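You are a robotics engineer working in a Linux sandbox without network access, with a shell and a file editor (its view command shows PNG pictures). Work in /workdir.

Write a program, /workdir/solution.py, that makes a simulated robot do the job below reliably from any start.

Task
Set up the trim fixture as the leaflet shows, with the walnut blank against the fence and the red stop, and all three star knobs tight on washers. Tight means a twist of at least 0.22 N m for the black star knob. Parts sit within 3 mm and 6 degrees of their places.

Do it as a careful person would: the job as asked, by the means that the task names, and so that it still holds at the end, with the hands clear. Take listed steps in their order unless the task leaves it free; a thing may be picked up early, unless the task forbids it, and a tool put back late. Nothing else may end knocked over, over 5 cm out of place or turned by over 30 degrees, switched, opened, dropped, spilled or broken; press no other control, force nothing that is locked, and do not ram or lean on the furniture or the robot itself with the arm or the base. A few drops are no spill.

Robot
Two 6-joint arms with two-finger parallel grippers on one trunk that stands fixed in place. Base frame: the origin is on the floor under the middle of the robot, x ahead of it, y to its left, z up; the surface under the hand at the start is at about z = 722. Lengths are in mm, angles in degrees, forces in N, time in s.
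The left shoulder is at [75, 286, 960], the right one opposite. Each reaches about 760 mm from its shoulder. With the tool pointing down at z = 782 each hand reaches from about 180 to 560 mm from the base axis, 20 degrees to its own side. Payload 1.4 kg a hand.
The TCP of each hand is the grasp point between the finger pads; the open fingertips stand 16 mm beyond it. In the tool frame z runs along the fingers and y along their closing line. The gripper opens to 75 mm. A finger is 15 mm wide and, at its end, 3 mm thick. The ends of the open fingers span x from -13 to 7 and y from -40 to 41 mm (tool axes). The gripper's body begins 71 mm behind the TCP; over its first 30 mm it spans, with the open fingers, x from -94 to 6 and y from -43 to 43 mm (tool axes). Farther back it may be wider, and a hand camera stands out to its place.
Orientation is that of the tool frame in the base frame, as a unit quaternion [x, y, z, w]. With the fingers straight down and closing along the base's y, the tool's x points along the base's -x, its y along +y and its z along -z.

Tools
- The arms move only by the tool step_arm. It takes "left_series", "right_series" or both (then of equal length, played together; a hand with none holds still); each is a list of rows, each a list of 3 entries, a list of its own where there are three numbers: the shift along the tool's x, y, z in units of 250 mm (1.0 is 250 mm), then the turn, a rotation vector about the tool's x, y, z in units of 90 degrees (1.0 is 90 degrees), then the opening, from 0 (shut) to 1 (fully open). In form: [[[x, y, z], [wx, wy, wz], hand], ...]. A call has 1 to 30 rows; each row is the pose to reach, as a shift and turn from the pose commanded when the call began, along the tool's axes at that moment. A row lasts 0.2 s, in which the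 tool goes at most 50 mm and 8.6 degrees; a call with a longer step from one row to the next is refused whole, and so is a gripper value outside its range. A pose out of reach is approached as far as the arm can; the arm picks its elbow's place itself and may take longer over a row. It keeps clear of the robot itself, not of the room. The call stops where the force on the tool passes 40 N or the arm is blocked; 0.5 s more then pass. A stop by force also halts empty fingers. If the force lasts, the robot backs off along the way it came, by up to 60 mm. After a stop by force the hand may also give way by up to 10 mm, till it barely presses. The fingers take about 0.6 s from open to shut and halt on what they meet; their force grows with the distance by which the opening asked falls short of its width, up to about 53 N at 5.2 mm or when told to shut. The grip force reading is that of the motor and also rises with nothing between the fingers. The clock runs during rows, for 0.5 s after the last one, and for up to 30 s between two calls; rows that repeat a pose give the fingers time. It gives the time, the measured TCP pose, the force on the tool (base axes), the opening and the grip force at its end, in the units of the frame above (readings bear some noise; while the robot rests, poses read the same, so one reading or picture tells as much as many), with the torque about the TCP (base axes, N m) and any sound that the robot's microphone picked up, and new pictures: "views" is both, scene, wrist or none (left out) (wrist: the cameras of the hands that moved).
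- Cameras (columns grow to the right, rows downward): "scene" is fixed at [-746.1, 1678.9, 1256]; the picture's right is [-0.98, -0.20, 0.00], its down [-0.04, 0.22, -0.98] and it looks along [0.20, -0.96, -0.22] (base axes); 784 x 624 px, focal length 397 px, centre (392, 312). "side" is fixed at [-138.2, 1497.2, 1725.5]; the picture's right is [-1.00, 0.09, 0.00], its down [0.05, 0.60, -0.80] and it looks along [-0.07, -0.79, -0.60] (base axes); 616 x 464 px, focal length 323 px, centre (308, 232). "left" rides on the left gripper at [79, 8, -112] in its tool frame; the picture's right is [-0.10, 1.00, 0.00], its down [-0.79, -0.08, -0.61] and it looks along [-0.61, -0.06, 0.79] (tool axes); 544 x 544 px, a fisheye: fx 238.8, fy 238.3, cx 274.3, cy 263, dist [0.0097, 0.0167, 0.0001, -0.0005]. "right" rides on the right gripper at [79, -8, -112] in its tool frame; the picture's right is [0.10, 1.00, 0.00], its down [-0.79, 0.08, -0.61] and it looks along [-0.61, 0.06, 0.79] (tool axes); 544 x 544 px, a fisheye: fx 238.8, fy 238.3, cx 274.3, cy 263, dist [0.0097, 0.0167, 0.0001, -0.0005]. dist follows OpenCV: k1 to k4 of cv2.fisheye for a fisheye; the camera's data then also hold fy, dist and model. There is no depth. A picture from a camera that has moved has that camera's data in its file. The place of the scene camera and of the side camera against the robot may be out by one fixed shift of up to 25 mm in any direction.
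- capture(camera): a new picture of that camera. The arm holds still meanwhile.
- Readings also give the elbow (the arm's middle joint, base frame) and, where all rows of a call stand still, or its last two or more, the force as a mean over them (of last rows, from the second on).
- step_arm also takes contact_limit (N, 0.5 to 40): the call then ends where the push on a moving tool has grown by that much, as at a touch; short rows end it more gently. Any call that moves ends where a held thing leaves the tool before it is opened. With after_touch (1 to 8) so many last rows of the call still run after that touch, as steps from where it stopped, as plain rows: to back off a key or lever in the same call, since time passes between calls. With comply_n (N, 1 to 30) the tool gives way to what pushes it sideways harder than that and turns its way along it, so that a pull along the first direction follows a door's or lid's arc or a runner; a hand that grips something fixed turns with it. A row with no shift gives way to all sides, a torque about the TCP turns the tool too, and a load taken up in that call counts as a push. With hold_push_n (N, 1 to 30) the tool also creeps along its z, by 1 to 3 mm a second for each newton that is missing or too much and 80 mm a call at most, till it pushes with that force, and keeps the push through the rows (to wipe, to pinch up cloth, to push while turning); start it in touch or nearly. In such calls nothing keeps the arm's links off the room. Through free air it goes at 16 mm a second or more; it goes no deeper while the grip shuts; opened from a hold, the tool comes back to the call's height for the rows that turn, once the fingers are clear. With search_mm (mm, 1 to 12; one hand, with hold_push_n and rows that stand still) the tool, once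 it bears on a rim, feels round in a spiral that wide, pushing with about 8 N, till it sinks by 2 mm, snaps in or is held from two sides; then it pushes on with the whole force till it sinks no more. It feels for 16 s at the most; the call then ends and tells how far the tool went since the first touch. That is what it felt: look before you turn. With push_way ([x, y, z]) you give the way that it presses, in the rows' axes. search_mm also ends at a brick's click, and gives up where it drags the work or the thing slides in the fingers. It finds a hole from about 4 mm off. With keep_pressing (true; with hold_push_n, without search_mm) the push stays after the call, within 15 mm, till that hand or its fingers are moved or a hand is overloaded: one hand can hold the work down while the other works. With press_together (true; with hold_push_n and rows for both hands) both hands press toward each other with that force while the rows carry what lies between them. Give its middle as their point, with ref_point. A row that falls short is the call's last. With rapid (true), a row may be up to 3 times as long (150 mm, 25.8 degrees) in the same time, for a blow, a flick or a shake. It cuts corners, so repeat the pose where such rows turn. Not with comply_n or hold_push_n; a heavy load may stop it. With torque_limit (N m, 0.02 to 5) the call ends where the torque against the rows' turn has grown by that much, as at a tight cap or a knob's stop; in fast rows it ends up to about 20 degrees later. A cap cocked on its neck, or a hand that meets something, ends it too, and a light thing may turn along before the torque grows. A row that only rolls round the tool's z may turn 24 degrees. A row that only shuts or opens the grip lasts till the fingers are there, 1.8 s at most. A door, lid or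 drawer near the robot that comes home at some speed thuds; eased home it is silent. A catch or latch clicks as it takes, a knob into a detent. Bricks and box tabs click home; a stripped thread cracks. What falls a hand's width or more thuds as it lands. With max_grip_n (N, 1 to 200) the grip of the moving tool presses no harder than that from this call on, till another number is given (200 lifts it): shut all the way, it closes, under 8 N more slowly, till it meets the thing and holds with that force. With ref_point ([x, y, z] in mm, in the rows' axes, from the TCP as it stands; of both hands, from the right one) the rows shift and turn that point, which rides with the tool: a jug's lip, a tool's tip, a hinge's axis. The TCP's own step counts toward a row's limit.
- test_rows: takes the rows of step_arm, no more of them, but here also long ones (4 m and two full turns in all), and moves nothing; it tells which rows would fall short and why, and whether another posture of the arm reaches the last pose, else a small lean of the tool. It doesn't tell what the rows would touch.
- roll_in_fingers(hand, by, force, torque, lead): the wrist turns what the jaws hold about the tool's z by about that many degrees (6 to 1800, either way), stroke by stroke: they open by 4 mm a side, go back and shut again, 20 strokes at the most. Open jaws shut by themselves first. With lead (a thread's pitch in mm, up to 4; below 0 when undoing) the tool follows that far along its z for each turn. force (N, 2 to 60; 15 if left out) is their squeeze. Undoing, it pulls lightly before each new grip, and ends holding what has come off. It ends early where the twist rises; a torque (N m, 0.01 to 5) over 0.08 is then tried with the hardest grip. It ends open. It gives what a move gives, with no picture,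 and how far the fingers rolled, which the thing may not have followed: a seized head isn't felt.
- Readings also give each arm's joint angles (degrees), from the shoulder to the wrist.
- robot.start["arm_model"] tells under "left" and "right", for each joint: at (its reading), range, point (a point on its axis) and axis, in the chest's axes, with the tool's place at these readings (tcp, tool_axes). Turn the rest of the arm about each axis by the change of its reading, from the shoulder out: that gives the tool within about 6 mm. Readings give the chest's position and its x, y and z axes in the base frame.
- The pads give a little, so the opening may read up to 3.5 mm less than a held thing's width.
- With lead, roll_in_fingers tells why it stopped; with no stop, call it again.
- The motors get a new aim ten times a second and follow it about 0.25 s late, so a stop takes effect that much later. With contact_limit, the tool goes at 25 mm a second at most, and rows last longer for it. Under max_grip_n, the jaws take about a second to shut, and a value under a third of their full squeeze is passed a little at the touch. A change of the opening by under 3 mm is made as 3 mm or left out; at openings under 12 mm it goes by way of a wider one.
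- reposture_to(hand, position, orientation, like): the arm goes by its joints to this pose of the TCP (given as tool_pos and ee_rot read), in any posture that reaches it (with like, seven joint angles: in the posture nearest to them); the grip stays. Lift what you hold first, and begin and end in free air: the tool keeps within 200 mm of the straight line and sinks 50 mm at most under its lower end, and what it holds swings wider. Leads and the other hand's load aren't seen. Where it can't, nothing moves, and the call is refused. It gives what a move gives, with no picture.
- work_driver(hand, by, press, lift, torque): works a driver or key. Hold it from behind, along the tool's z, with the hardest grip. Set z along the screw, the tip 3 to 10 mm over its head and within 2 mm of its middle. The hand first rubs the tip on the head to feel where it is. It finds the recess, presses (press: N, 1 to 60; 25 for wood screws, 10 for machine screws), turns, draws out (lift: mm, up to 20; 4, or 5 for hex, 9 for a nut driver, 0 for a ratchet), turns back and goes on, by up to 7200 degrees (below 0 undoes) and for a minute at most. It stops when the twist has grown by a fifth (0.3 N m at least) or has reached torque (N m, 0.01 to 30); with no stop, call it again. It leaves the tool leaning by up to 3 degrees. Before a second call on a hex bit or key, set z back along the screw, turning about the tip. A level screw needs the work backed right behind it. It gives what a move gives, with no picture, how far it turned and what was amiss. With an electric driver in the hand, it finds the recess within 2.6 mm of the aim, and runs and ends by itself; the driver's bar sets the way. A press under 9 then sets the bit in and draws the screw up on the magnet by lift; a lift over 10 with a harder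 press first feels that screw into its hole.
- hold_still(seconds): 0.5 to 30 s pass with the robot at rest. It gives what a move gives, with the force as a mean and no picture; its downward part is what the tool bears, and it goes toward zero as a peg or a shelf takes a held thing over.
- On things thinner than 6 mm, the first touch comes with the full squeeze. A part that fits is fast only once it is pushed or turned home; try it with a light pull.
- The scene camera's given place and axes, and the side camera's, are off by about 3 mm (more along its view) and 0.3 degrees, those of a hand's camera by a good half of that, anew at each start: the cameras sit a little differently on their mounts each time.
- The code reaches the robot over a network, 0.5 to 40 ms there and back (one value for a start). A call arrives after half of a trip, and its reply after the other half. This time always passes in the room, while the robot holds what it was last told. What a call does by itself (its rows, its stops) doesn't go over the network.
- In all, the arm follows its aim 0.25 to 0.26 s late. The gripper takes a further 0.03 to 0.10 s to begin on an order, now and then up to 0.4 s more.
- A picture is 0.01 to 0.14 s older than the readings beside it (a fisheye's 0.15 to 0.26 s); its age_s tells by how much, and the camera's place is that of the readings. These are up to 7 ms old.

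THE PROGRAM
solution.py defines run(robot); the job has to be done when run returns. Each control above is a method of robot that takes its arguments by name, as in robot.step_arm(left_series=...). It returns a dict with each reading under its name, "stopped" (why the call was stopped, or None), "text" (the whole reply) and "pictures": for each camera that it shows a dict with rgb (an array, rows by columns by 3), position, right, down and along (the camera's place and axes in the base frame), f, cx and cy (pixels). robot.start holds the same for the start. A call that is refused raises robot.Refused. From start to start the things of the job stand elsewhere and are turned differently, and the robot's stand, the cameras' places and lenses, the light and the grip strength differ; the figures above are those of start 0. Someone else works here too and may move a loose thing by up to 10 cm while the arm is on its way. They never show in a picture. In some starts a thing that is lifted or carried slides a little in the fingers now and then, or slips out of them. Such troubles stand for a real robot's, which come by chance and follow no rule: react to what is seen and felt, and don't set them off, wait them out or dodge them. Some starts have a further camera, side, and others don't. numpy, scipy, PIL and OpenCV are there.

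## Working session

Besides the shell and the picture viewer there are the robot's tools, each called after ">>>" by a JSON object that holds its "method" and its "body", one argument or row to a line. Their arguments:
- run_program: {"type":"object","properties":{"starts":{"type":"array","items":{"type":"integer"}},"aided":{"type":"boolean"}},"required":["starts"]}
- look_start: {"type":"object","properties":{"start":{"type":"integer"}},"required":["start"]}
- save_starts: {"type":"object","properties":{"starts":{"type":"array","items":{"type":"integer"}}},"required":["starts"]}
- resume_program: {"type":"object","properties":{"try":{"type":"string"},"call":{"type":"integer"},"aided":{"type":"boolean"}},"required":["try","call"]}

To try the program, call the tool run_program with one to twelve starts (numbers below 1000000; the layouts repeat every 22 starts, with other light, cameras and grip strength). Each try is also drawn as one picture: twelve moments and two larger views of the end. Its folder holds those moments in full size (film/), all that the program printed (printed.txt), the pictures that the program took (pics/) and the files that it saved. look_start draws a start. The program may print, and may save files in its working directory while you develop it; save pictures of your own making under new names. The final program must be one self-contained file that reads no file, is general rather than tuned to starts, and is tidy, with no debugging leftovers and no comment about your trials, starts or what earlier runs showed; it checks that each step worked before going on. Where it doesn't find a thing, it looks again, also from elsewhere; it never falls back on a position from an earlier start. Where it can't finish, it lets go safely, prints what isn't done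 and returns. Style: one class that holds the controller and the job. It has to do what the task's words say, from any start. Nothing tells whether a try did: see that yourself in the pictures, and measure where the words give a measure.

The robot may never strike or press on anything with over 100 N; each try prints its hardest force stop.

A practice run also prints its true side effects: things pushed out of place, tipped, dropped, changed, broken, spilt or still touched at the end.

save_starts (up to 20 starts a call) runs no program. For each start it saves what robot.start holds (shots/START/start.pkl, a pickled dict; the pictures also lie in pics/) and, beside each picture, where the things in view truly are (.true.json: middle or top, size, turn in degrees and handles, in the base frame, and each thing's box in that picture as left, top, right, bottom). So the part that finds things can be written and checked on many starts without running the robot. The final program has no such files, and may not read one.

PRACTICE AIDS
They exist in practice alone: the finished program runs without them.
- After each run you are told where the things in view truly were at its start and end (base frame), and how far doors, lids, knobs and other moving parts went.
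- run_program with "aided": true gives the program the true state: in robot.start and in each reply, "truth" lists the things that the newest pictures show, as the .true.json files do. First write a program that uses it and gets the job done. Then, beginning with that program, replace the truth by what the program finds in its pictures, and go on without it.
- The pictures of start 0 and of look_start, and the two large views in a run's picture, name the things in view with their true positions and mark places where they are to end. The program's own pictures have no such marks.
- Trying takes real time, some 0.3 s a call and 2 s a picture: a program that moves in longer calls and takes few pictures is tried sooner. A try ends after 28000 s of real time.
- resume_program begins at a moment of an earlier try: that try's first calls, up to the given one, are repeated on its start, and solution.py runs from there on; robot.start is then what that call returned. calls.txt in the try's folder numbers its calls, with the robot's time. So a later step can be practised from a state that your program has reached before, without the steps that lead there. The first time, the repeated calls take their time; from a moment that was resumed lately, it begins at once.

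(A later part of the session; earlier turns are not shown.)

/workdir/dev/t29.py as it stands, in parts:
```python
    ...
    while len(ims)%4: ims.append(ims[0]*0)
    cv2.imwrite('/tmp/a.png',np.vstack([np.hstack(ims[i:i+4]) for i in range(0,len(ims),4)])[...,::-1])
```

>>> {"method": "run_program", "body": {
  "starts": [1021,1032,1026,1014,1015,1019,1029,1022,1024,1020,1017,1016]
}}

```text
start 1021: the program ran to its end; ended at 2144 s after 1072 calls; force stops 0; side effects: none; picture: runs/031_start1021/film.png
truly, at the start (base frame, mm): brass dowel pin middle [460.0, -133.0, 759.0], turned -90.0 degrees; brass dowel pin middle [460.0, -177.0, 759.0], turned -90.0 degrees; beech fence bar middle [545.0, 395.0, 749.0], turned 0.0 degrees; red stop block middle [678.0, -9.0, 742.0], turned -16.0 degrees; walnut edging blank middle [545.0, 455.0, 744.0], turned 0.0 degrees; yellow featherboard middle [640.0, 524.0, 742.0], turned -176.0 degrees; thick steel washer middle [460.0, -72.0, 743.0], turned -90.0 degrees; thick steel washer middle [515.0, -72.0, 743.0], turned -90.0 degrees; thick steel washer middle [570.0, -72.0, 743.0], turned -90.0 degrees; black star knob middle [394.0, -44.0, 746.0], turned -88.0 degrees; black star knob middle [551.0, -204.0, 746.0], turned -44.0 degrees; black star knob middle [638.0, -88.0, 746.0], turned -24.0 degrees; studded fixture plate middle [510.0, 190.0, 759.0], turned -90.0 degrees; fixture parts board middle [545.0, 190.0, 735.0], turned -90.0 degrees
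truly, at the end (base frame, mm): brass dowel pin middle [558.0, 290.0, 764.0], turned -45.0 degrees; brass dowel pin middle [558.0, 90.0, 764.0], turned -60.0 degrees; beech fence bar middle [558.0, 190.0, 766.0], turned -90.0 degrees; red stop block middle [506.0, 78.0, 759.0], turned -91.0 degrees; walnut edging blank middle [537.0, 210.0, 761.0], turned -90.0 degrees; yellow featherboard middle [500.0, 225.0, 759.0], turned -91.0 degrees; thick steel washer middle [486.0, 270.0, 768.0], turned -62.0 degrees; thick steel washer middle [485.0, 181.0, 768.0], turned -75.0 degrees; thick steel washer middle [493.0, 79.0, 768.0], turned -75.0 degrees; black star knob middle [486.0, 270.0, 782.0], turned -72.0 degrees; black star knob middle [493.0, 78.0, 782.0], turned -14.0 degrees; black star knob middle [486.0, 180.0, 782.0], turned 45.0 degrees; studded fixture plate middle [510.0, 190.0, 759.0], turned -90.0 degrees; fixture parts board middle [545.0, 190.0, 735.0], turned -90.0 degrees
The trim fixture is set up.

start 1032: the program ran to its end; ended at 2299 s after 1124 calls; force stops 0; side effects: none; picture: runs/031_start1032/film.png
truly, at the start (base frame, mm): brass dowel pin middle [460.0, -183.0, 759.0], turned -90.0 degrees; brass dowel pin middle [460.0, -227.0, 759.0], turned -90.0 degrees; beech fence bar middle [545.0, 345.0, 749.0], turned 0.0 degrees; red stop block middle [637.0, -48.0, 742.0], turned 52.0 degrees; walnut edging blank middle [502.0, 387.0, 744.0], turned 176.0 degrees; yellow featherboard middle [547.0, 548.0, 741.0], turned -59.0 degrees; thick steel washer middle [460.0, -122.0, 743.0], turned -90.0 degrees; thick steel washer middle [515.0, -122.0, 743.0], turned -90.0 degrees; thick steel washer middle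 [570.0, -122.0, 743.0], turned -90.0 degrees; black star knob middle [394.0, -99.0, 746.0], turned 33.0 degrees; black star knob middle [536.0, -282.0, 739.0], turned 141.0 degrees; black star knob middle [578.0, -195.0, 746.0], turned 68.0 degrees; studded fixture plate middle [510.0, 140.0, 759.0], turned -90.0 degrees; fixture parts board middle [545.0, 140.0, 735.0], turned -90.0 degrees
truly, at the end (base frame, mm): brass dowel pin middle [558.0, 240.0, 764.0], turned -58.0 degrees; brass dowel pin middle [558.0, 40.0, 764.0], turned -75.0 degrees; beech fence bar middle [558.0, 140.0, 766.0], turned -90.0 degrees; red stop block middle [506.0, 28.0, 759.0], turned -90.0 degrees; walnut edging blank middle [537.0, 161.0, 761.0], turned 90.0 degrees; yellow featherboard middle [500.0, 176.0, 759.0], turned -90.0 degrees; thick steel washer middle [486.0, 221.0, 768.0], turned -76.0 degrees; thick steel washer middle [485.0, 130.0, 768.0], turned -90.0 degrees; thick steel washer middle [493.0, 29.0, 768.0], turned -78.0 degrees; black star knob middle [486.0, 220.0, 782.0], turned 44.0 degrees; black star knob middle [494.0, 28.0, 782.0], turned 76.0 degrees; black star knob middle [486.0, 130.0, 782.0], turned 150.0 degrees; studded fixture plate middle [510.0, 140.0, 759.0], turned -90.0 degrees; fixture parts board middle [545.0, 140.0, 735.0], turned -90.0 degrees
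Trying again, since the stop is no longer where it was.
The trim fixture is set up.

start 1026: the program ran to its end; ended at 857 s after 458 calls; force stops 0; side effects: none; picture: runs/031_start1026/film.png
truly, at the start (base frame, mm): brass dowel pin middle [460.0, -183.0, 759.0], turned -90.0 degrees; brass dowel pin middle [460.0, -227.0, 759.0], turned -90.0 degrees; beech fence bar middle [545.0, 345.0, 749.0], turned 0.0 degrees; red stop block middle [652.0, 124.0, 742.0], turned -71.0 degrees; walnut edging blank middle [545.0, 405.0, 744.0], turned 0.0 degrees; yellow featherboard middle [501.0, 533.0, 742.0], turned -105.0 degrees; thick steel washer middle [460.0, -122.0, 743.0], turned -90.0 degrees; thick steel washer middle [515.0, -122.0, 743.0], turned -90.0 degrees; thick steel washer middle [570.0, -122.0, 743.0], turned -90.0 degrees; black star knob middle [366.0, -54.0, 737.0], turned -138.0 degrees; black star knob middle [510.0, -195.0, 746.0], turned 57.0 degrees; black star knob middle [629.0, -239.0, 746.0], turned -25.0 degrees; studded fixture plate middle [510.0, 140.0, 759.0], turned -90.0 degrees; fixture parts board middle [545.0, 140.0, 735.0], turned -90.0 degrees
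truly, at the end (base frame, mm): brass dowel pin middle [558.0, 240.0, 764.0], turned -44.0 degrees; brass dowel pin middle [558.0, 40.0, 764.0], turned -79.0 degrees; beech fence bar middle [559.0, 140.0, 766.0], turned 90.0 degrees; red stop block middle [507.0, 29.0, 759.0], turned -90.0 degrees; walnut edging blank middle [538.0, 162.0, 761.0], turned -90.0 degrees; yellow featherboard middle [501.0, 533.0, 742.0], turned -105.0 degrees; thick steel washer middle [460.0, -122.0, 743.0], turned -90.0 degrees; thick steel washer middle [515.0, -122.0, 743.0], turned -90.0 degrees; thick steel washer middle [570.0, -122.0, 743.0], turned -90.0 degrees; black star knob middle [366.0, -54.0, 737.0], turned -138.0 degrees; black star knob middle [510.0, -195.0, 746.0], turned 57.0 degrees; black star knob middle [629.0, -239.0, 746.0], turned -25.0 degrees; studded fixture plate middle [510.0, 140.0, 759.0], turned -90.0 degrees
Trying again, since the fence could not be lined up.
Trying again, since the blank is not on its seat.
Trying again, since neither hand can take the blank.
Trying again, since neither hand can take the blank.
Trying again, since neither hand can take the blank.
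Trying again, since neither hand can take the blank.
Trying again, since neither hand can take the blank.
Trying again, since neither hand can take the blank.
Gave up, since it went wrong too often. Not done: blank, featherboard, washer, washer, washer, knob, knob, knob.

start 1014: the program ran to its end; ended at 2212 s after 1110 calls; force stops 0; side effects: none; picture: runs/031_start1014/film.png
truly, at the start (base frame, mm): brass dowel pin middle [460.0, -183.0, 759.0], turned -90.0 degrees; brass dowel pin middle [460.0, -227.0, 759.0], turned -90.0 degrees; beech fence bar middle [545.0, 345.0, 749.0], turned 0.0 degrees; red stop block middle [687.0, 90.0, 742.0], turned 179.0 degrees; walnut edging blank middle [545.0, 405.0, 744.0], turned 0.0 degrees; yellow featherboard middle [572.0, 527.0, 742.0], turned -136.0 degrees; thick steel washer middle [460.0, -122.0, 743.0], turned -90.0 degrees; thick steel washer middle [515.0, -122.0, 743.0], turned -90.0 degrees; thick steel washer middle [570.0, -122.0, 743.0], turned -90.0 degrees; black star knob middle [367.0, -89.0, 739.0], turned 119.0 degrees; black star knob middle [539.0, -278.0, 737.0], turned -157.0 degrees; black star knob middle [636.0, -159.0, 746.0], turned 132.0 degrees
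truly, at the end (base frame, mm): brass dowel pin middle [558.0, 240.0, 764.0], turned -58.0 degrees; brass dowel pin middle [558.0, 40.0, 764.0], turned -79.0 degrees; beech fence bar middle [557.0, 139.0, 766.0], turned -90.0 degrees; red stop block middle [507.0, 29.0, 759.0], turned -90.0 degrees; walnut edging blank middle [536.0, 160.0, 761.0], turned -90.0 degrees; yellow featherboard middle [500.0, 174.0, 759.0], turned -90.0 degrees; thick steel washer middle [486.0, 220.0, 768.0], turned -76.0 degrees; thick steel washer middle [486.0, 129.0, 768.0], turned -61.0 degrees; thick steel washer middle [494.0, 28.0, 768.0], turned -77.0 degrees; black star knob middle [486.0, 220.0, 782.0], turned 45.0 degrees; black star knob middle [494.0, 28.0, 782.0], turned 148.0 degrees; black star knob middle [486.0, 130.0, 782.0], turned -148.0 degrees; studded fixture plate middle [510.0, 140.0, 759.0], turned -90.0 degrees; fixture parts board middle [545.0, 140.0, 735.0], turned -90.0 degrees
Trying again, since the stop is no longer where it was.
The trim fixture is set up.

start 1015: the program ran to its end; ended at 2140 s after 1048 calls; force stops 0; side effects: none; picture: runs/031_start1015/film.png
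truly, at the start (base frame, mm): brass dowel pin middle [460.0, -183.0, 759.0], turned -90.0 degrees; brass dowel pin middle [460.0, -227.0, 759.0], turned -90.0 degrees; beech fence bar middle [545.0, 345.0, 749.0], turned 0.0 degrees; red stop block middle [658.0, 142.0, 742.0], turned 87.0 degrees; walnut edging blank middle [590.0, 398.0, 744.0], turned -3.0 degrees; yellow featherboard middle [626.0, 514.0, 742.0], turned -107.0 degrees; thick steel washer middle [460.0, -122.0, 743.0], turned -90.0 degrees; thick steel washer middle [515.0, -122.0, 743.0], turned -90.0 degrees; thick steel washer middle [570.0, -122.0, 743.0], turned -90.0 degrees; black star knob middle [370.0, -90.0, 737.0], turned 34.0 degrees; black star knob middle [579.0, -271.0, 735.0], turned 163.0 degrees; black star knob middle [605.0, -195.0, 746.0], turned 0.0 degrees
truly, at the end (base frame, mm): brass dowel pin middle [559.0, 241.0, 764.0], turned -47.0 degrees; brass dowel pin middle [558.0, 41.0, 764.0], turned -75.0 degrees; beech fence bar middle [558.0, 141.0, 766.0], turned -90.0 degrees; red stop block middle [506.0, 28.0, 759.0], turned -91.0 degrees; walnut edging blank middle [537.0, 160.0, 761.0], turned -90.0 degrees; yellow featherboard middle [501.0, 175.0, 759.0], turned -90.0 degrees; thick steel washer middle [486.0, 221.0, 768.0], turned -76.0 degrees; thick steel washer middle [486.0, 130.0, 768.0], turned -62.0 degrees; thick steel washer middle [493.0, 28.0, 768.0], turned -63.0 degrees; black star knob middle [486.0, 221.0, 782.0], turned 134.0 degrees; black star knob middle [493.0, 29.0, 782.0], turned -152.0 degrees; black star knob middle [486.0, 131.0, 782.0], turned 84.0 degrees; studded fixture plate middle [510.0, 140.0, 759.0], turned -90.0 degrees
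The trim fixture is set up.

start 1019: the program ran to its end; ended at 1022 s after 567 calls; force stops 1, the hardest at 40 N; side effects: none; picture: runs/031_start1019/film.png
truly, at the start (base frame, mm): brass dowel pin middle [460.0, -233.0, 759.0], turned -90.0 degrees; brass dowel pin middle [460.0, -277.0, 759.0], turned -90.0 degrees; beech fence bar middle [535.0, 302.0, 749.0], turned 177.0 degrees; red stop block middle [663.0, -144.0, 742.0], turned 56.0 degrees; walnut edging blank middle [545.0, 355.0, 744.0], turned 0.0 degrees; yellow featherboard middle [511.0, 474.0, 742.0], turned -36.0 degrees; thick steel washer middle [460.0, -172.0, 743.0], turned -90.0 degrees; thick steel washer middle [515.0, -172.0, 743.0], turned -90.0 degrees; thick steel washer middle [570.0, -172.0, 743.0], turned -90.0 degrees; black star knob middle [387.0, -112.0, 746.0], turned -99.0 degrees; black star knob middle [530.0, -245.0, 746.0], turned 0.0 degrees; black star knob middle [599.0, -272.0, 746.0], turned 127.0 degrees; studded fixture plate middle [510.0, 90.0, 759.0], turned -90.0 degrees; fixture parts board middle [545.0, 90.0, 735.0], turned -90.0 degrees
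truly, at the end (base frame, mm): brass dowel pin middle [558.0, -10.0, 764.0], turned -101.0 degrees; brass dowel pin middle [558.0, 190.0, 764.0], turned -11.0 degrees; beech fence bar middle [557.0, 89.0, 766.0], turned 90.0 degrees; red stop block middle [507.0, -21.0, 759.0], turned -90.0 degrees; walnut edging blank middle [499.0, 241.0, 757.0], turned 91.0 degrees; yellow featherboard middle [511.0, 474.0, 742.0], turned -36.0 degrees; thick steel washer middle [460.0, -172.0, 743.0], turned -90.0 degrees; thick steel washer middle [515.0, -172.0, 743.0], turned -90.0 degrees; thick steel washer middle [570.0, -172.0, 743.0], turned -90.0 degrees; black star knob middle [387.0, -112.0, 746.0], turned -99.0 degrees; black star knob middle [530.0, -245.0, 746.0], turned 0.0 degrees; black star knob middle [599.0, -272.0, 746.0], turned 127.0 degrees
Trying again, since the left arm was stopped: stopped in row 10 (left hand): the force on the tool passed its limit at 40 N (the readings are from after the stop); the commanded pose is now the measured one.
Trying again, since the jaws do not get round the fence.
Trying again, since the blank is no longer where it was.
Trying again, since the blank is not on its seat.
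Trying again, since neither hand can take the blank.
Trying again, since neither hand can take the blank.
Trying again, since neither hand can take the blank.
Trying again, since neither hand can take the blank.
Trying again, since neither hand can take the blank.
Gave up, since it went wrong too often. Not done: blank, featherboard, washer, washer, washer, knob, knob, knob.

start 1029: the program ran to its end; ended at 2170 s after 1088 calls; force stops 0; side effects: none; picture: runs/031_start1029/film.png
truly, at the start (base frame, mm): brass dowel pin middle [460.0, -83.0, 759.0], turned -90.0 degrees; brass dowel pin middle [460.0, -127.0, 759.0], turned -90.0 degrees; beech fence bar middle [545.0, 445.0, 749.0], turned 0.0 degrees; red stop block middle [688.0, -31.0, 742.0], turned 118.0 degrees; walnut edging blank middle [545.0, 505.0, 744.0], turned 0.0 degrees; yellow featherboard middle [473.0, 613.0, 742.0], turned -139.0 degrees; thick steel washer middle [460.0, -22.0, 743.0], turned -90.0 degrees; thick steel washer middle [515.0, -22.0, 743.0], turned -90.0 degrees; thick steel washer middle [570.0, -22.0, 743.0], turned -90.0 degrees; black star knob middle [362.0, -3.0, 734.0], turned 30.0 degrees; black star knob middle [507.0, -147.0, 746.0], turned 66.0 degrees; black star knob middle [620.0, -117.0, 746.0], turned -59.0 degrees; studded fixture plate middle [510.0, 240.0, 759.0], turned -90.0 degrees; fixture parts board middle [545.0, 240.0, 735.0], turned -90.0 degrees
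truly, at the end (base frame, mm): brass dowel pin middle [558.0, 340.0, 764.0], turned -45.0 degrees; brass dowel pin middle [558.0, 140.0, 764.0], turned -59.0 degrees; beech fence bar middle [557.0, 240.0, 766.0], turned -90.0 degrees; red stop block middle [507.0, 128.0, 759.0], turned -90.0 degrees; walnut edging blank middle [536.0, 260.0, 761.0], turned -90.0 degrees; yellow featherboard middle [500.0, 275.0, 759.0], turned -90.0 degrees; thick steel washer middle [486.0, 320.0, 768.0], turned 60.0 degrees; thick steel washer middle [486.0, 229.0, 768.0], turned -75.0 degrees; thick steel washer middle [494.0, 128.0, 768.0], turned -91.0 degrees; black star knob middle [486.0, 320.0, 782.0], turned 65.0 degrees; black star knob middle [494.0, 128.0, 782.0], turned 149.0 degrees; black star knob middle [486.0, 230.0, 782.0], turned -15.0 degrees; studded fixture plate middle [510.0, 240.0, 759.0], turned -90.0 degrees; fixture parts board middle [545.0, 240.0, 735.0], turned -90.0 degrees
The trim fixture is set up.

start 1022: the program ran to its end; ended at 2087 s after 1027 calls; force stops 0; side effects: none; picture: runs/031_start1022/film.png
truly, at the start (base frame, mm): brass dowel pin middle [460.0, -183.0, 759.0], turned -90.0 degrees; brass dowel pin middle [460.0, -227.0, 759.0], turned -90.0 degrees; beech fence bar middle [545.0, 345.0, 749.0], turned 0.0 degrees; red stop block middle [657.0, 37.0, 742.0], turned -83.0 degrees; walnut edging blank middle [545.0, 405.0, 744.0], turned 0.0 degrees; yellow featherboard middle [507.0, 512.0, 742.0], turned -47.0 degrees; thick steel washer middle [460.0, -122.0, 743.0], turned -90.0 degrees; thick steel washer middle [515.0, -122.0, 743.0], turned -90.0 degrees; black star knob middle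 [386.0, -91.0, 746.0], turned 43.0 degrees; black star knob middle [530.0, -195.0, 746.0], turned 0.0 degrees; black star knob middle [587.0, -259.0, 746.0], turned -46.0 degrees; studded fixture plate middle [510.0, 140.0, 759.0], turned -90.0 degrees; fixture parts board middle [545.0, 140.0, 735.0], turned -90.0 degrees
truly, at the end (base frame, mm): brass dowel pin middle [557.0, 240.0, 764.0], turned -45.0 degrees; brass dowel pin middle [557.0, 40.0, 764.0], turned -76.0 degrees; beech fence bar middle [557.0, 140.0, 766.0], turned -90.0 degrees; red stop block middle [506.0, 28.0, 759.0], turned -90.0 degrees; walnut edging blank middle [536.0, 160.0, 761.0], turned -90.0 degrees; yellow featherboard middle [500.0, 176.0, 759.0], turned -90.0 degrees; thick steel washer middle [486.0, 220.0, 768.0], turned -76.0 degrees; thick steel washer middle [485.0, 130.0, 768.0], turned -75.0 degrees; thick steel washer middle [493.0, 29.0, 768.0], turned -64.0 degrees; black star knob middle [486.0, 220.0, 782.0], turned 105.0 degrees; black star knob middle [485.0, 130.0, 782.0], turned 83.0 degrees; black star knob middle [493.0, 28.0, 782.0], turned -32.0 degrees; studded fixture plate middle [509.0, 140.0, 759.0], turned -90.0 degrees
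The trim fixture is set up.

start 1024: the program ran to its end; ended at 2002 s after 991 calls; force stops 0; side effects: none; picture: runs/031_start1024/film.png
truly, at the start (base frame, mm): brass dowel pin middle [460.0, -183.0, 759.0], turned -90.0 degrees; brass dowel pin middle [460.0, -227.0, 759.0], turned -90.0 degrees; beech fence bar middle [545.0, 345.0, 749.0], turned 0.0 degrees; red stop block middle [644.0, -69.0, 742.0], turned -8.0 degrees; walnut edging blank middle [610.0, 393.0, 744.0], turned -178.0 degrees; yellow featherboard middle [492.0, 544.0, 741.0], turned 99.0 degrees; thick steel washer middle [460.0, -122.0, 743.0], turned -90.0 degrees; thick steel washer middle [515.0, -122.0, 743.0], turned -90.0 degrees; thick steel washer middle [570.0, -122.0, 743.0], turned -90.0 degrees; black star knob middle [470.0, -65.0, 746.0], turned 0.0 degrees; black star knob middle [516.0, -247.0, 746.0], turned -72.0 degrees; black star knob middle [566.0, -190.0, 746.0], turned -4.0 degrees; studded fixture plate middle [510.0, 140.0, 759.0], turned -90.0 degrees; fixture parts board middle [545.0, 140.0, 735.0], turned -90.0 degrees
truly, at the end (base frame, mm): brass dowel pin middle [558.0, 40.0, 764.0], turned -78.0 degrees; beech fence bar middle [557.0, 140.0, 766.0], turned -90.0 degrees; red stop block middle [506.0, 28.0, 759.0], turned -90.0 degrees; walnut edging blank middle [536.0, 160.0, 761.0], turned -90.0 degrees; yellow featherboard middle [499.0, 175.0, 759.0], turned -90.0 degrees; thick steel washer middle [486.0, 220.0, 768.0], turned -76.0 degrees; thick steel washer middle [485.0, 130.0, 768.0], turned -75.0 degrees; thick steel washer middle [493.0, 28.0, 768.0], turned -62.0 degrees; black star knob middle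 [485.0, 220.0, 782.0], turned 46.0 degrees; black star knob middle [493.0, 28.0, 782.0], turned -26.0 degrees; black star knob middle [485.0, 130.0, 782.0], turned 31.0 degrees; studded fixture plate middle [509.0, 140.0, 759.0], turned -90.0 degrees; fixture parts board middle [545.0, 140.0, 735.0], turned -90.0 degrees
The trim fixture is set up.

start 1020: the program ran to its end; ended at 2238 s after 1124 calls; force stops 0; side effects: none; picture: runs/031_start1020/film.png
truly, at the start (base frame, mm): brass dowel pin middle [460.0, -183.0, 759.0], turned -90.0 degrees; brass dowel pin middle [460.0, -227.0, 759.0], turned -90.0 degrees; beech fence bar middle [545.0, 345.0, 749.0], turned 0.0 degrees; red stop block middle [655.0, 4.0, 742.0], turned 142.0 degrees; walnut edging blank middle [545.0, 405.0, 744.0], turned 0.0 degrees; yellow featherboard middle [605.0, 546.0, 741.0], turned 48.0 degrees; thick steel washer middle [460.0, -122.0, 743.0], turned -90.0 degrees; thick steel washer middle [515.0, -122.0, 743.0], turned -90.0 degrees; thick steel washer middle [570.0, -122.0, 743.0], turned -90.0 degrees; black star knob middle [372.0, -69.0, 735.0], turned -25.0 degrees; black star knob middle [510.0, -236.0, 746.0], turned 60.0 degrees; black star knob middle [596.0, -243.0, 746.0], turned -169.0 degrees; studded fixture plate middle [510.0, 140.0, 759.0], turned -90.0 degrees; fixture parts board middle [545.0, 140.0, 735.0], turned -90.0 degrees
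truly, at the end (base frame, mm): brass dowel pin middle [558.0, 240.0, 764.0], turned -55.0 degrees; brass dowel pin middle [558.0, 40.0, 764.0], turned -76.0 degrees; beech fence bar middle [558.0, 141.0, 766.0], turned 90.0 degrees; red stop block middle [507.0, 29.0, 759.0], turned -91.0 degrees; walnut edging blank middle [537.0, 160.0, 761.0], turned -90.0 degrees; yellow featherboard middle [501.0, 175.0, 759.0], turned -90.0 degrees; thick steel washer middle [486.0, 220.0, 768.0], turned -60.0 degrees; thick steel washer middle [485.0, 130.0, 768.0], turned -75.0 degrees; thick steel washer middle [494.0, 28.0, 768.0], turned -138.0 degrees; black star knob middle [486.0, 220.0, 782.0], turned 44.0 degrees; black star knob middle [486.0, 130.0, 782.0], turned 104.0 degrees; black star knob middle [494.0, 28.0, 782.0], turned -152.0 degrees; studded fixture plate middle [510.0, 140.0, 759.0], turned -90.0 degrees
Trying again, since the stop is no longer where it was.
Trying again, since the washer is no longer where it was.
Trying again, since the washer is no longer where it was.
Trying again, since the jaws missed the washer.
The trim fixture is set up.

start 1017: the program ran to its end; ended at 2058 s after 992 calls; force stops 0; side effects: none; picture: runs/031_start1017/film.png
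truly, at the start (base frame, mm): brass dowel pin middle [460.0, -283.0, 759.0], turned -90.0 degrees; brass dowel pin middle [460.0, -327.0, 759.0], turned -90.0 degrees; beech fence bar middle [545.0, 245.0, 749.0], turned 0.0 degrees; red stop block middle [606.0, -156.0, 742.0], turned 84.0 degrees; walnut edging blank middle [545.0, 305.0, 744.0], turned 0.0 degrees; yellow featherboard middle [630.0, 413.0, 742.0], turned -59.0 degrees; thick steel washer middle [460.0, -222.0, 743.0], turned -90.0 degrees; thick steel washer middle [515.0, -222.0, 743.0], turned -90.0 degrees; thick steel washer middle [570.0, -222.0, 743.0], turned -90.0 degrees; black star knob middle [365.0, -151.0, 739.0], turned 80.0 degrees; black star knob middle [532.0, -315.0, 746.0], turned -86.0 degrees; black star knob middle [642.0, -278.0, 746.0], turned 6.0 degrees; studded fixture plate middle [510.0, 40.0, 759.0], turned -90.0 degrees; fixture parts board middle [545.0, 40.0, 735.0], turned -90.0 degrees
truly, at the end (base frame, mm): brass dowel pin middle [557.0, -60.0, 764.0], turned -60.0 degrees; beech fence bar middle [558.0, 40.0, 766.0], turned 90.0 degrees; red stop block middle [506.0, -72.0, 759.0], turned -90.0 degrees; walnut edging blank middle [537.0, 60.0, 761.0], turned -90.0 degrees; yellow featherboard middle [500.0, 75.0, 759.0], turned -90.0 degrees; thick steel washer middle [486.0, 119.0, 768.0], turned -64.0 degrees; thick steel washer middle [485.0, 30.0, 768.0], turned -62.0 degrees; thick steel washer middle [493.0, -72.0, 768.0], turned -76.0 degrees; black star knob middle [486.0, 120.0, 782.0], turned 35.0 degrees; black star knob middle [493.0, -72.0, 782.0], turned -32.0 degrees; black star knob middle [486.0, 30.0, 782.0], turned 27.0 degrees
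The trim fixture is set up.

start 1016: the program ran to its end; ended at 2255 s after 1123 calls; force stops 0; side effects: none; picture: runs/031_start1016/film.png
truly, at the start (base frame, mm): brass dowel pin middle [460.0, -183.0, 759.0], turned -90.0 degrees; brass dowel pin middle [460.0, -227.0, 759.0], turned -90.0 degrees; beech fence bar middle [545.0, 345.0, 749.0], turned 0.0 degrees; red stop block middle [665.0, 79.0, 742.0], turned -173.0 degrees; walnut edging blank middle [545.0, 405.0, 744.0], turned 0.0 degrees; yellow featherboard middle [620.0, 503.0, 742.0], turned -76.0 degrees; thick steel washer middle [460.0, -122.0, 743.0], turned -90.0 degrees; thick steel washer middle [515.0, -122.0, 743.0], turned -90.0 degrees; thick steel washer middle [570.0, -122.0, 743.0], turned -90.0 degrees; black star knob middle [424.0, -76.0, 746.0], turned 94.0 degrees; black star knob middle [595.0, -246.0, 746.0], turned -171.0 degrees; black star knob middle [645.0, -183.0, 746.0], turned -172.0 degrees
truly, at the end (base frame, mm): brass dowel pin middle [558.0, 240.0, 764.0], turned -58.0 degrees; brass dowel pin middle [557.0, 40.0, 764.0], turned -46.0 degrees; beech fence bar middle [557.0, 140.0, 766.0], turned -90.0 degrees; red stop block middle [506.0, 29.0, 759.0], turned -90.0 degrees; walnut edging blank middle [536.0, 161.0, 761.0], turned -90.0 degrees; yellow featherboard middle [500.0, 176.0, 759.0], turned -90.0 degrees; thick steel washer middle [485.0, 220.0, 768.0], turned -76.0 degrees; thick steel washer middle [485.0, 130.0, 768.0], turned -91.0 degrees; thick steel washer middle [494.0, 28.0, 768.0], turned -78.0 degrees; black star knob middle [486.0, 220.0, 782.0], turned 105.0 degrees; black star knob middle [493.0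, 28.0, 782.0], turned -151.0 degrees; black star knob middle [485.0, 130.0, 782.0], turned -150.0 degrees; studded fixture plate middle [509.0, 140.0, 759.0], turned -90.0 degrees; fixture parts board middle [545.0, 140.0, 735.0], turned -90.0 degrees
The trim fixture is set up.
```

```bash
cd /workdir; ls runs/031_start1019 runs/031_start1019/pics | head -20; ls runs/031_start1019/pics | wc -l; cat runs/031_start1019/printed.txt | head -3; grep -n "reposture" runs/031_start1019/calls.txt | tr '\n' ';' | cut -c1-1500; ls runs/031_start1019/pics/*.png | sed 's/.*pics.//; s/.png//' | tr '\n' ' '
```

```text
runs/031_start1019:
calls.txt
film
film.png
pics
printed.txt
solution.py

runs/031_start1019/pics:
000_left.json
000_left.png
000_right.json
000_right.png
000_scene.json
000_scene.png
000_side.json
000_side.png
005_left.json
005_left.png
006_right.json
286
Trying again, since the left arm was stopped: stopped in row 10 (left hand): the force on the tool passed its limit at 40 N (the readings are from after the stop); the commanded pose is now the measured one.
Trying again, since the jaws do not get round the fence.
Trying again, since the blank is no longer where it was.
1:1 0.8 s reposture_to;3:3 2.5 s reposture_to;29:29 69.9 s reposture_to;31:31 71.7 s reposture_to;64:64 150.2 s reposture_to;67:67 154.5 s reposture_to;107:107 226.8 s reposture_to;110:110 231.2 s reposture_to;112:112 232.9 s reposture_to;210:210 394.9 s reposture_to;212:212 396.6 s reposture_to;251:251 458.6 s reposture_to;253:253 460.3 s reposture_to;293:293 547.9 s reposture_to;295:295 549.6 s reposture_to;358:358 644.8 s reposture_to;360:360 646.5 s reposture_to;388:388 697.8 s reposture_to;390:390 699.5 s reposture_to;399:399 720.1 s reposture_to;401:401 721.8 s reposture_to;507:507 896.6 s reposture_to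;509:509 898.3 s reposture_to;527:527 946.4 s reposture_to;529:529 948.2 s reposture_to;535:535 963.0 s reposture_to;537:537 964.8 s reposture_to;543:543 979.6 s reposture_to;545:545 981.3 s reposture_to;551:551 996.0 s reposture_to;553:553 997.7 s reposture_to;559:559 1012.8 s reposture_to;561:561 1014.5 s reposture_to;564:564 1019.6 s reposture_to;566:566 1021.4 s reposture_to;
000_left 000_right 000_scene 000_side 005_left 006_right 010_left 013_left 015_left 018_left 020_left 024_right 027_right 029_right 032_right 034_right 042_right 044_right 047_right 059_right 062_right 065_right 069_right 073_right 077_right 088_right 090_right 093_right 100_right 103_right 106_right 111_right 116_right 121_right 123_right 127_left 141_right 144_right 146_right 149_right 153_right 163_right 167_right 169_right 172_right 174_right 177_left 183_left 186_left 188_left 190_left 193_left 195_left 200_left 204_left 207_left 209_left 214_left 219_left 225_left 230_left 232_left 234_left 236_left 240_left 243_left 250_right 253_right 255_right 259_right 262_right 264_right 270_right 275_right 280_right 284_right 287_right 294_left 296_left 299_left 303_left 306_left 309_left 314_left 316_left 318_left 338_left 340_left 342_left 358_left 361_left 363_left 369_left 374_left 379_left 384_left 389_left 391_left 397_left 400_left 407_right 409_right 412_right 416_right 419_right 421_right 423_right 428_right 431_right 439_left 441_left 443_left 449_left 451_left 453_left 458_left 461_left 464_left 468_left 492_left 502_left 511_left 515_left 520_left 527_left 530_left 549_left 551_left 553_left 555_left 561_left 564_left 566_left 573_left 575_left 582_left 585_left 591_left 593_left 599_left 601_left 607_left 609_left 
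```

View /workdir/runs/031_start1019/film.png

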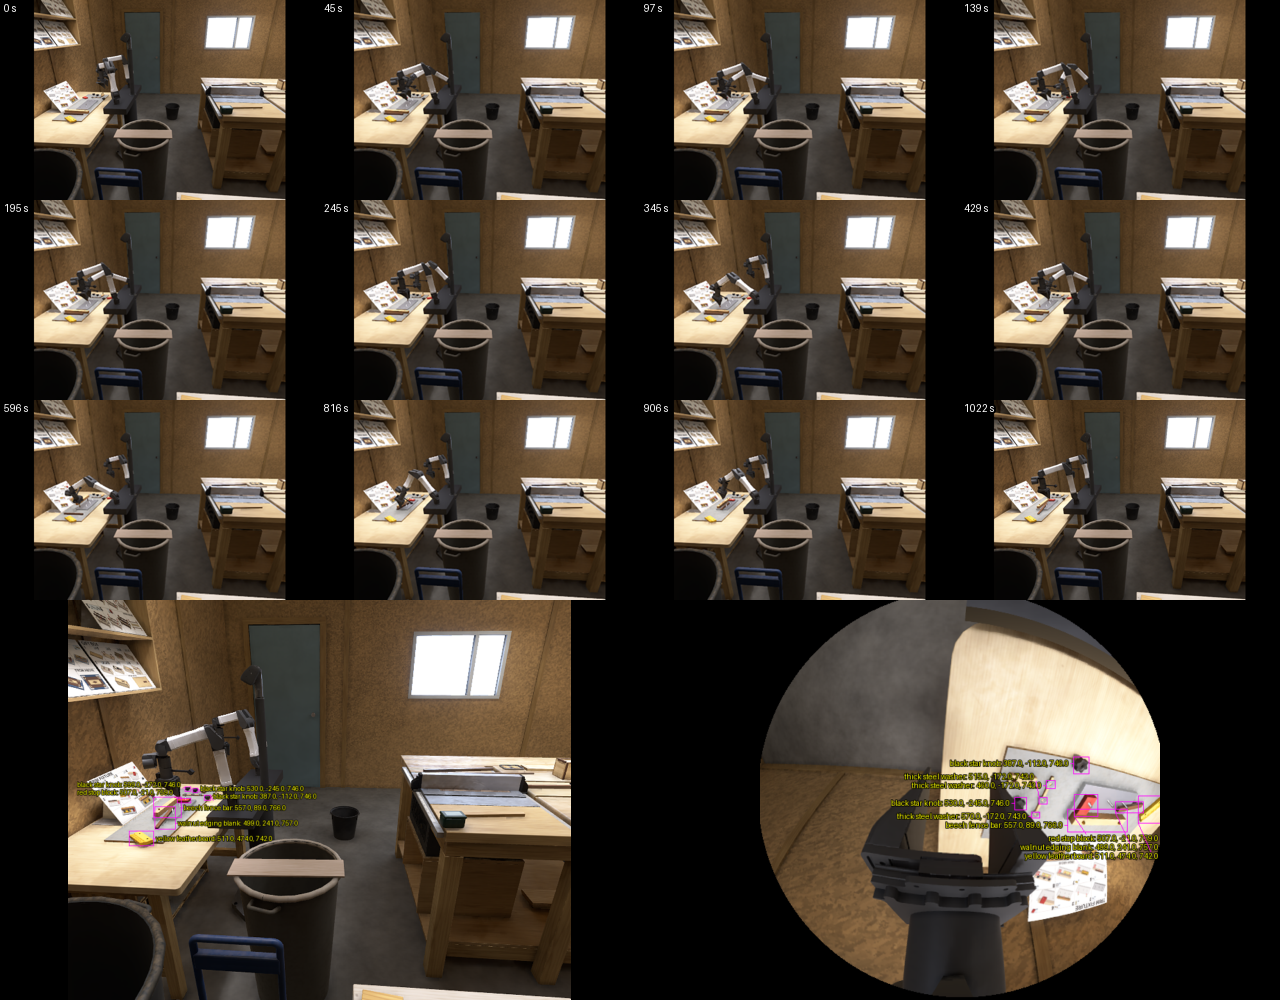

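```bash
cd /workdir; cat > dev/pm.py <<'E'
import sys,glob,cv2,numpy as np
# pm.py RUN n n n ... [px=] [cols=] [crop=] : montage of a run's own pictures
o=dict(a.split('=') for a in sys.argv[2:] if '=' in a); px=int(o.get('px',300)); cols=int(o.get('cols',5)); cr=int(o.get('crop',90)); ims=[]
for n in [a for a in sys.argv[2:] if '=' not in a]:
    f=glob.glob('/workdir/runs/%s/pics/%03d_*.png'%(sys.argv[1],int(n)))[0]; im=cv2.imread(f)[cr-30:544-cr-30,cr:544-cr]
    im=cv2.resize(im,(px,px),interpolation=cv2.INTER_AREA); cv2.putText(im,n,(3,16),0,0.55,(0,0,255),2); ims.append(im)
while len(ims)%cols: ims.append(ims[0]*0)
cv2.imwrite('/tmp/a.png',np.vstack([np.hstack(ims[i:i+cols]) for i in range(0,len(ims),cols)]))
E
python3 dev/pm.py 031_start1019 299 303 309 314 318 338 439 443 449 453 458 461 464 468 492 502 511 515 520 527 530 549 555 564 566 px=270
```

```text
(no output)
```

View /tmp/a.png

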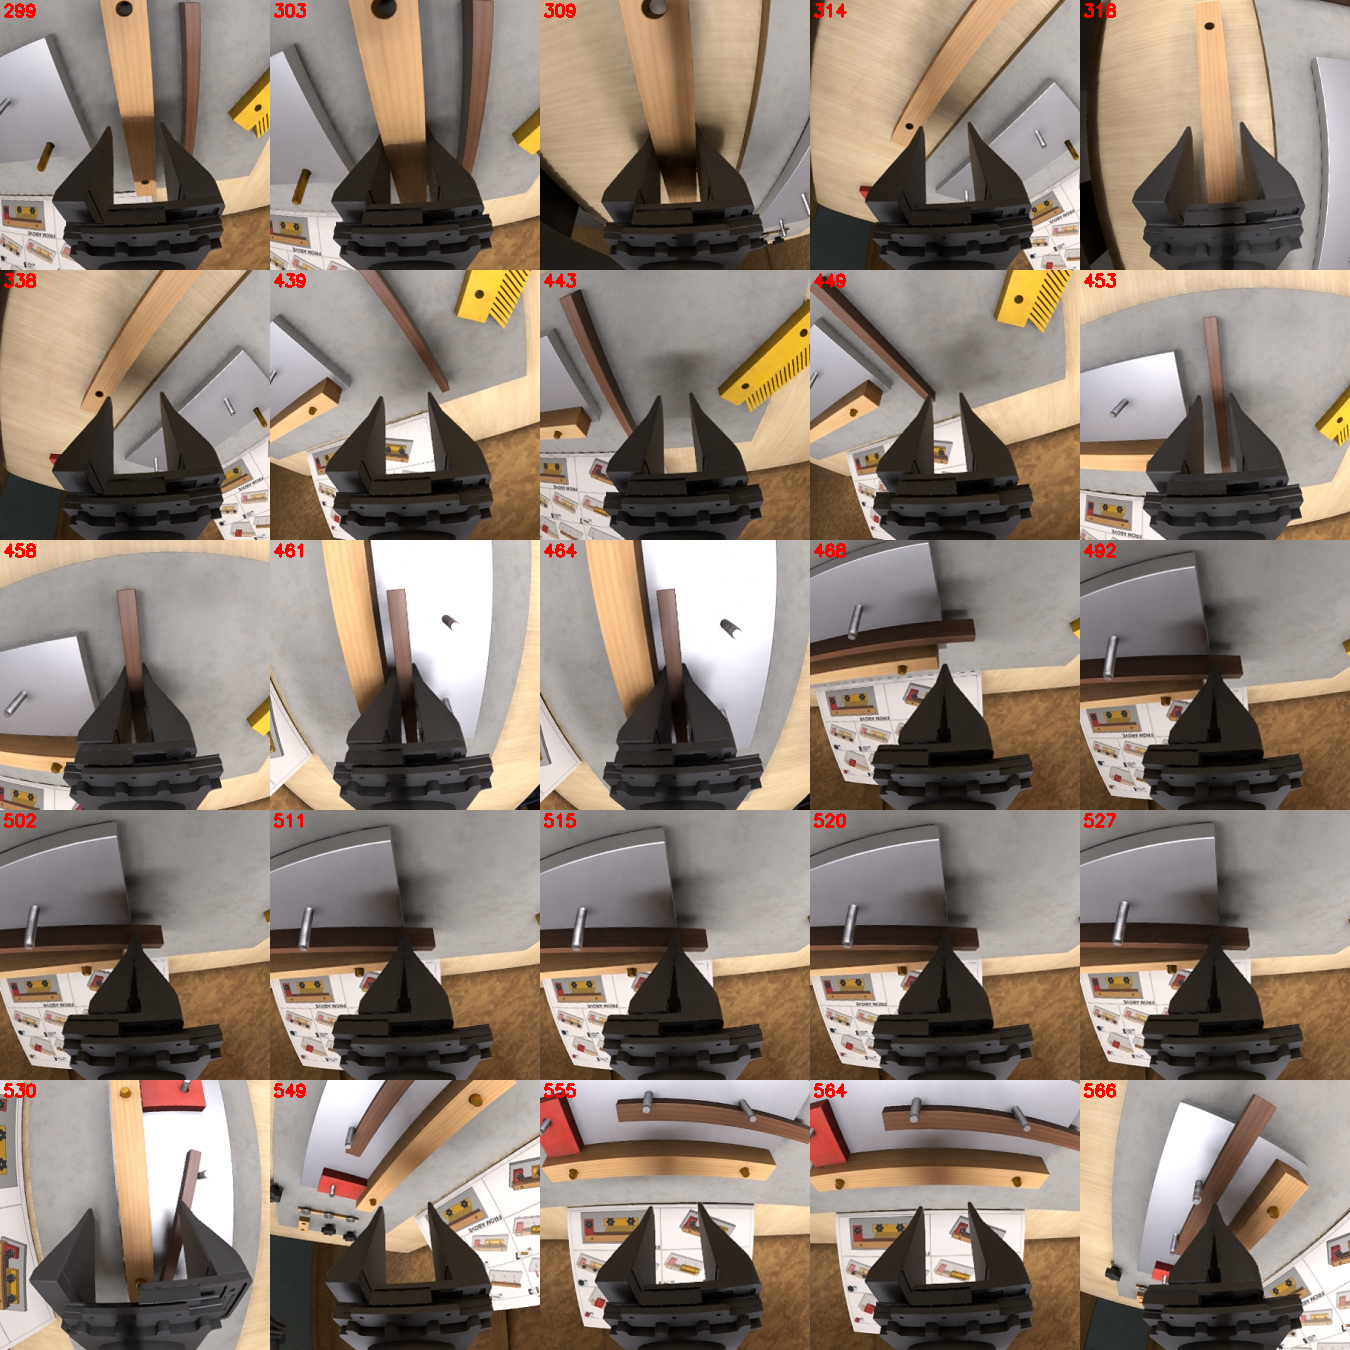

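```bash
cd /workdir; ls; wc -l src/*.py
```

```text
build.py
dev
final_v1.py
mont.py
pics
runs
shots
solution.py
src
src_after024
src_after025
start0
tab.py
  234 src/00_head.py
   40 src/10_init.py
  109 src/20_kin.py
  146 src/30_motion.py
  260 src/40_vision.py
  154 src/45_find.py
  179 src/50_plan.py
   38 src/60_handle.py
  205 src/62_parts.py
  156 src/63_press.py
   89 src/65_knob.py
  171 src/70_job.py
    3 src/90_run.py
 1784 total
```

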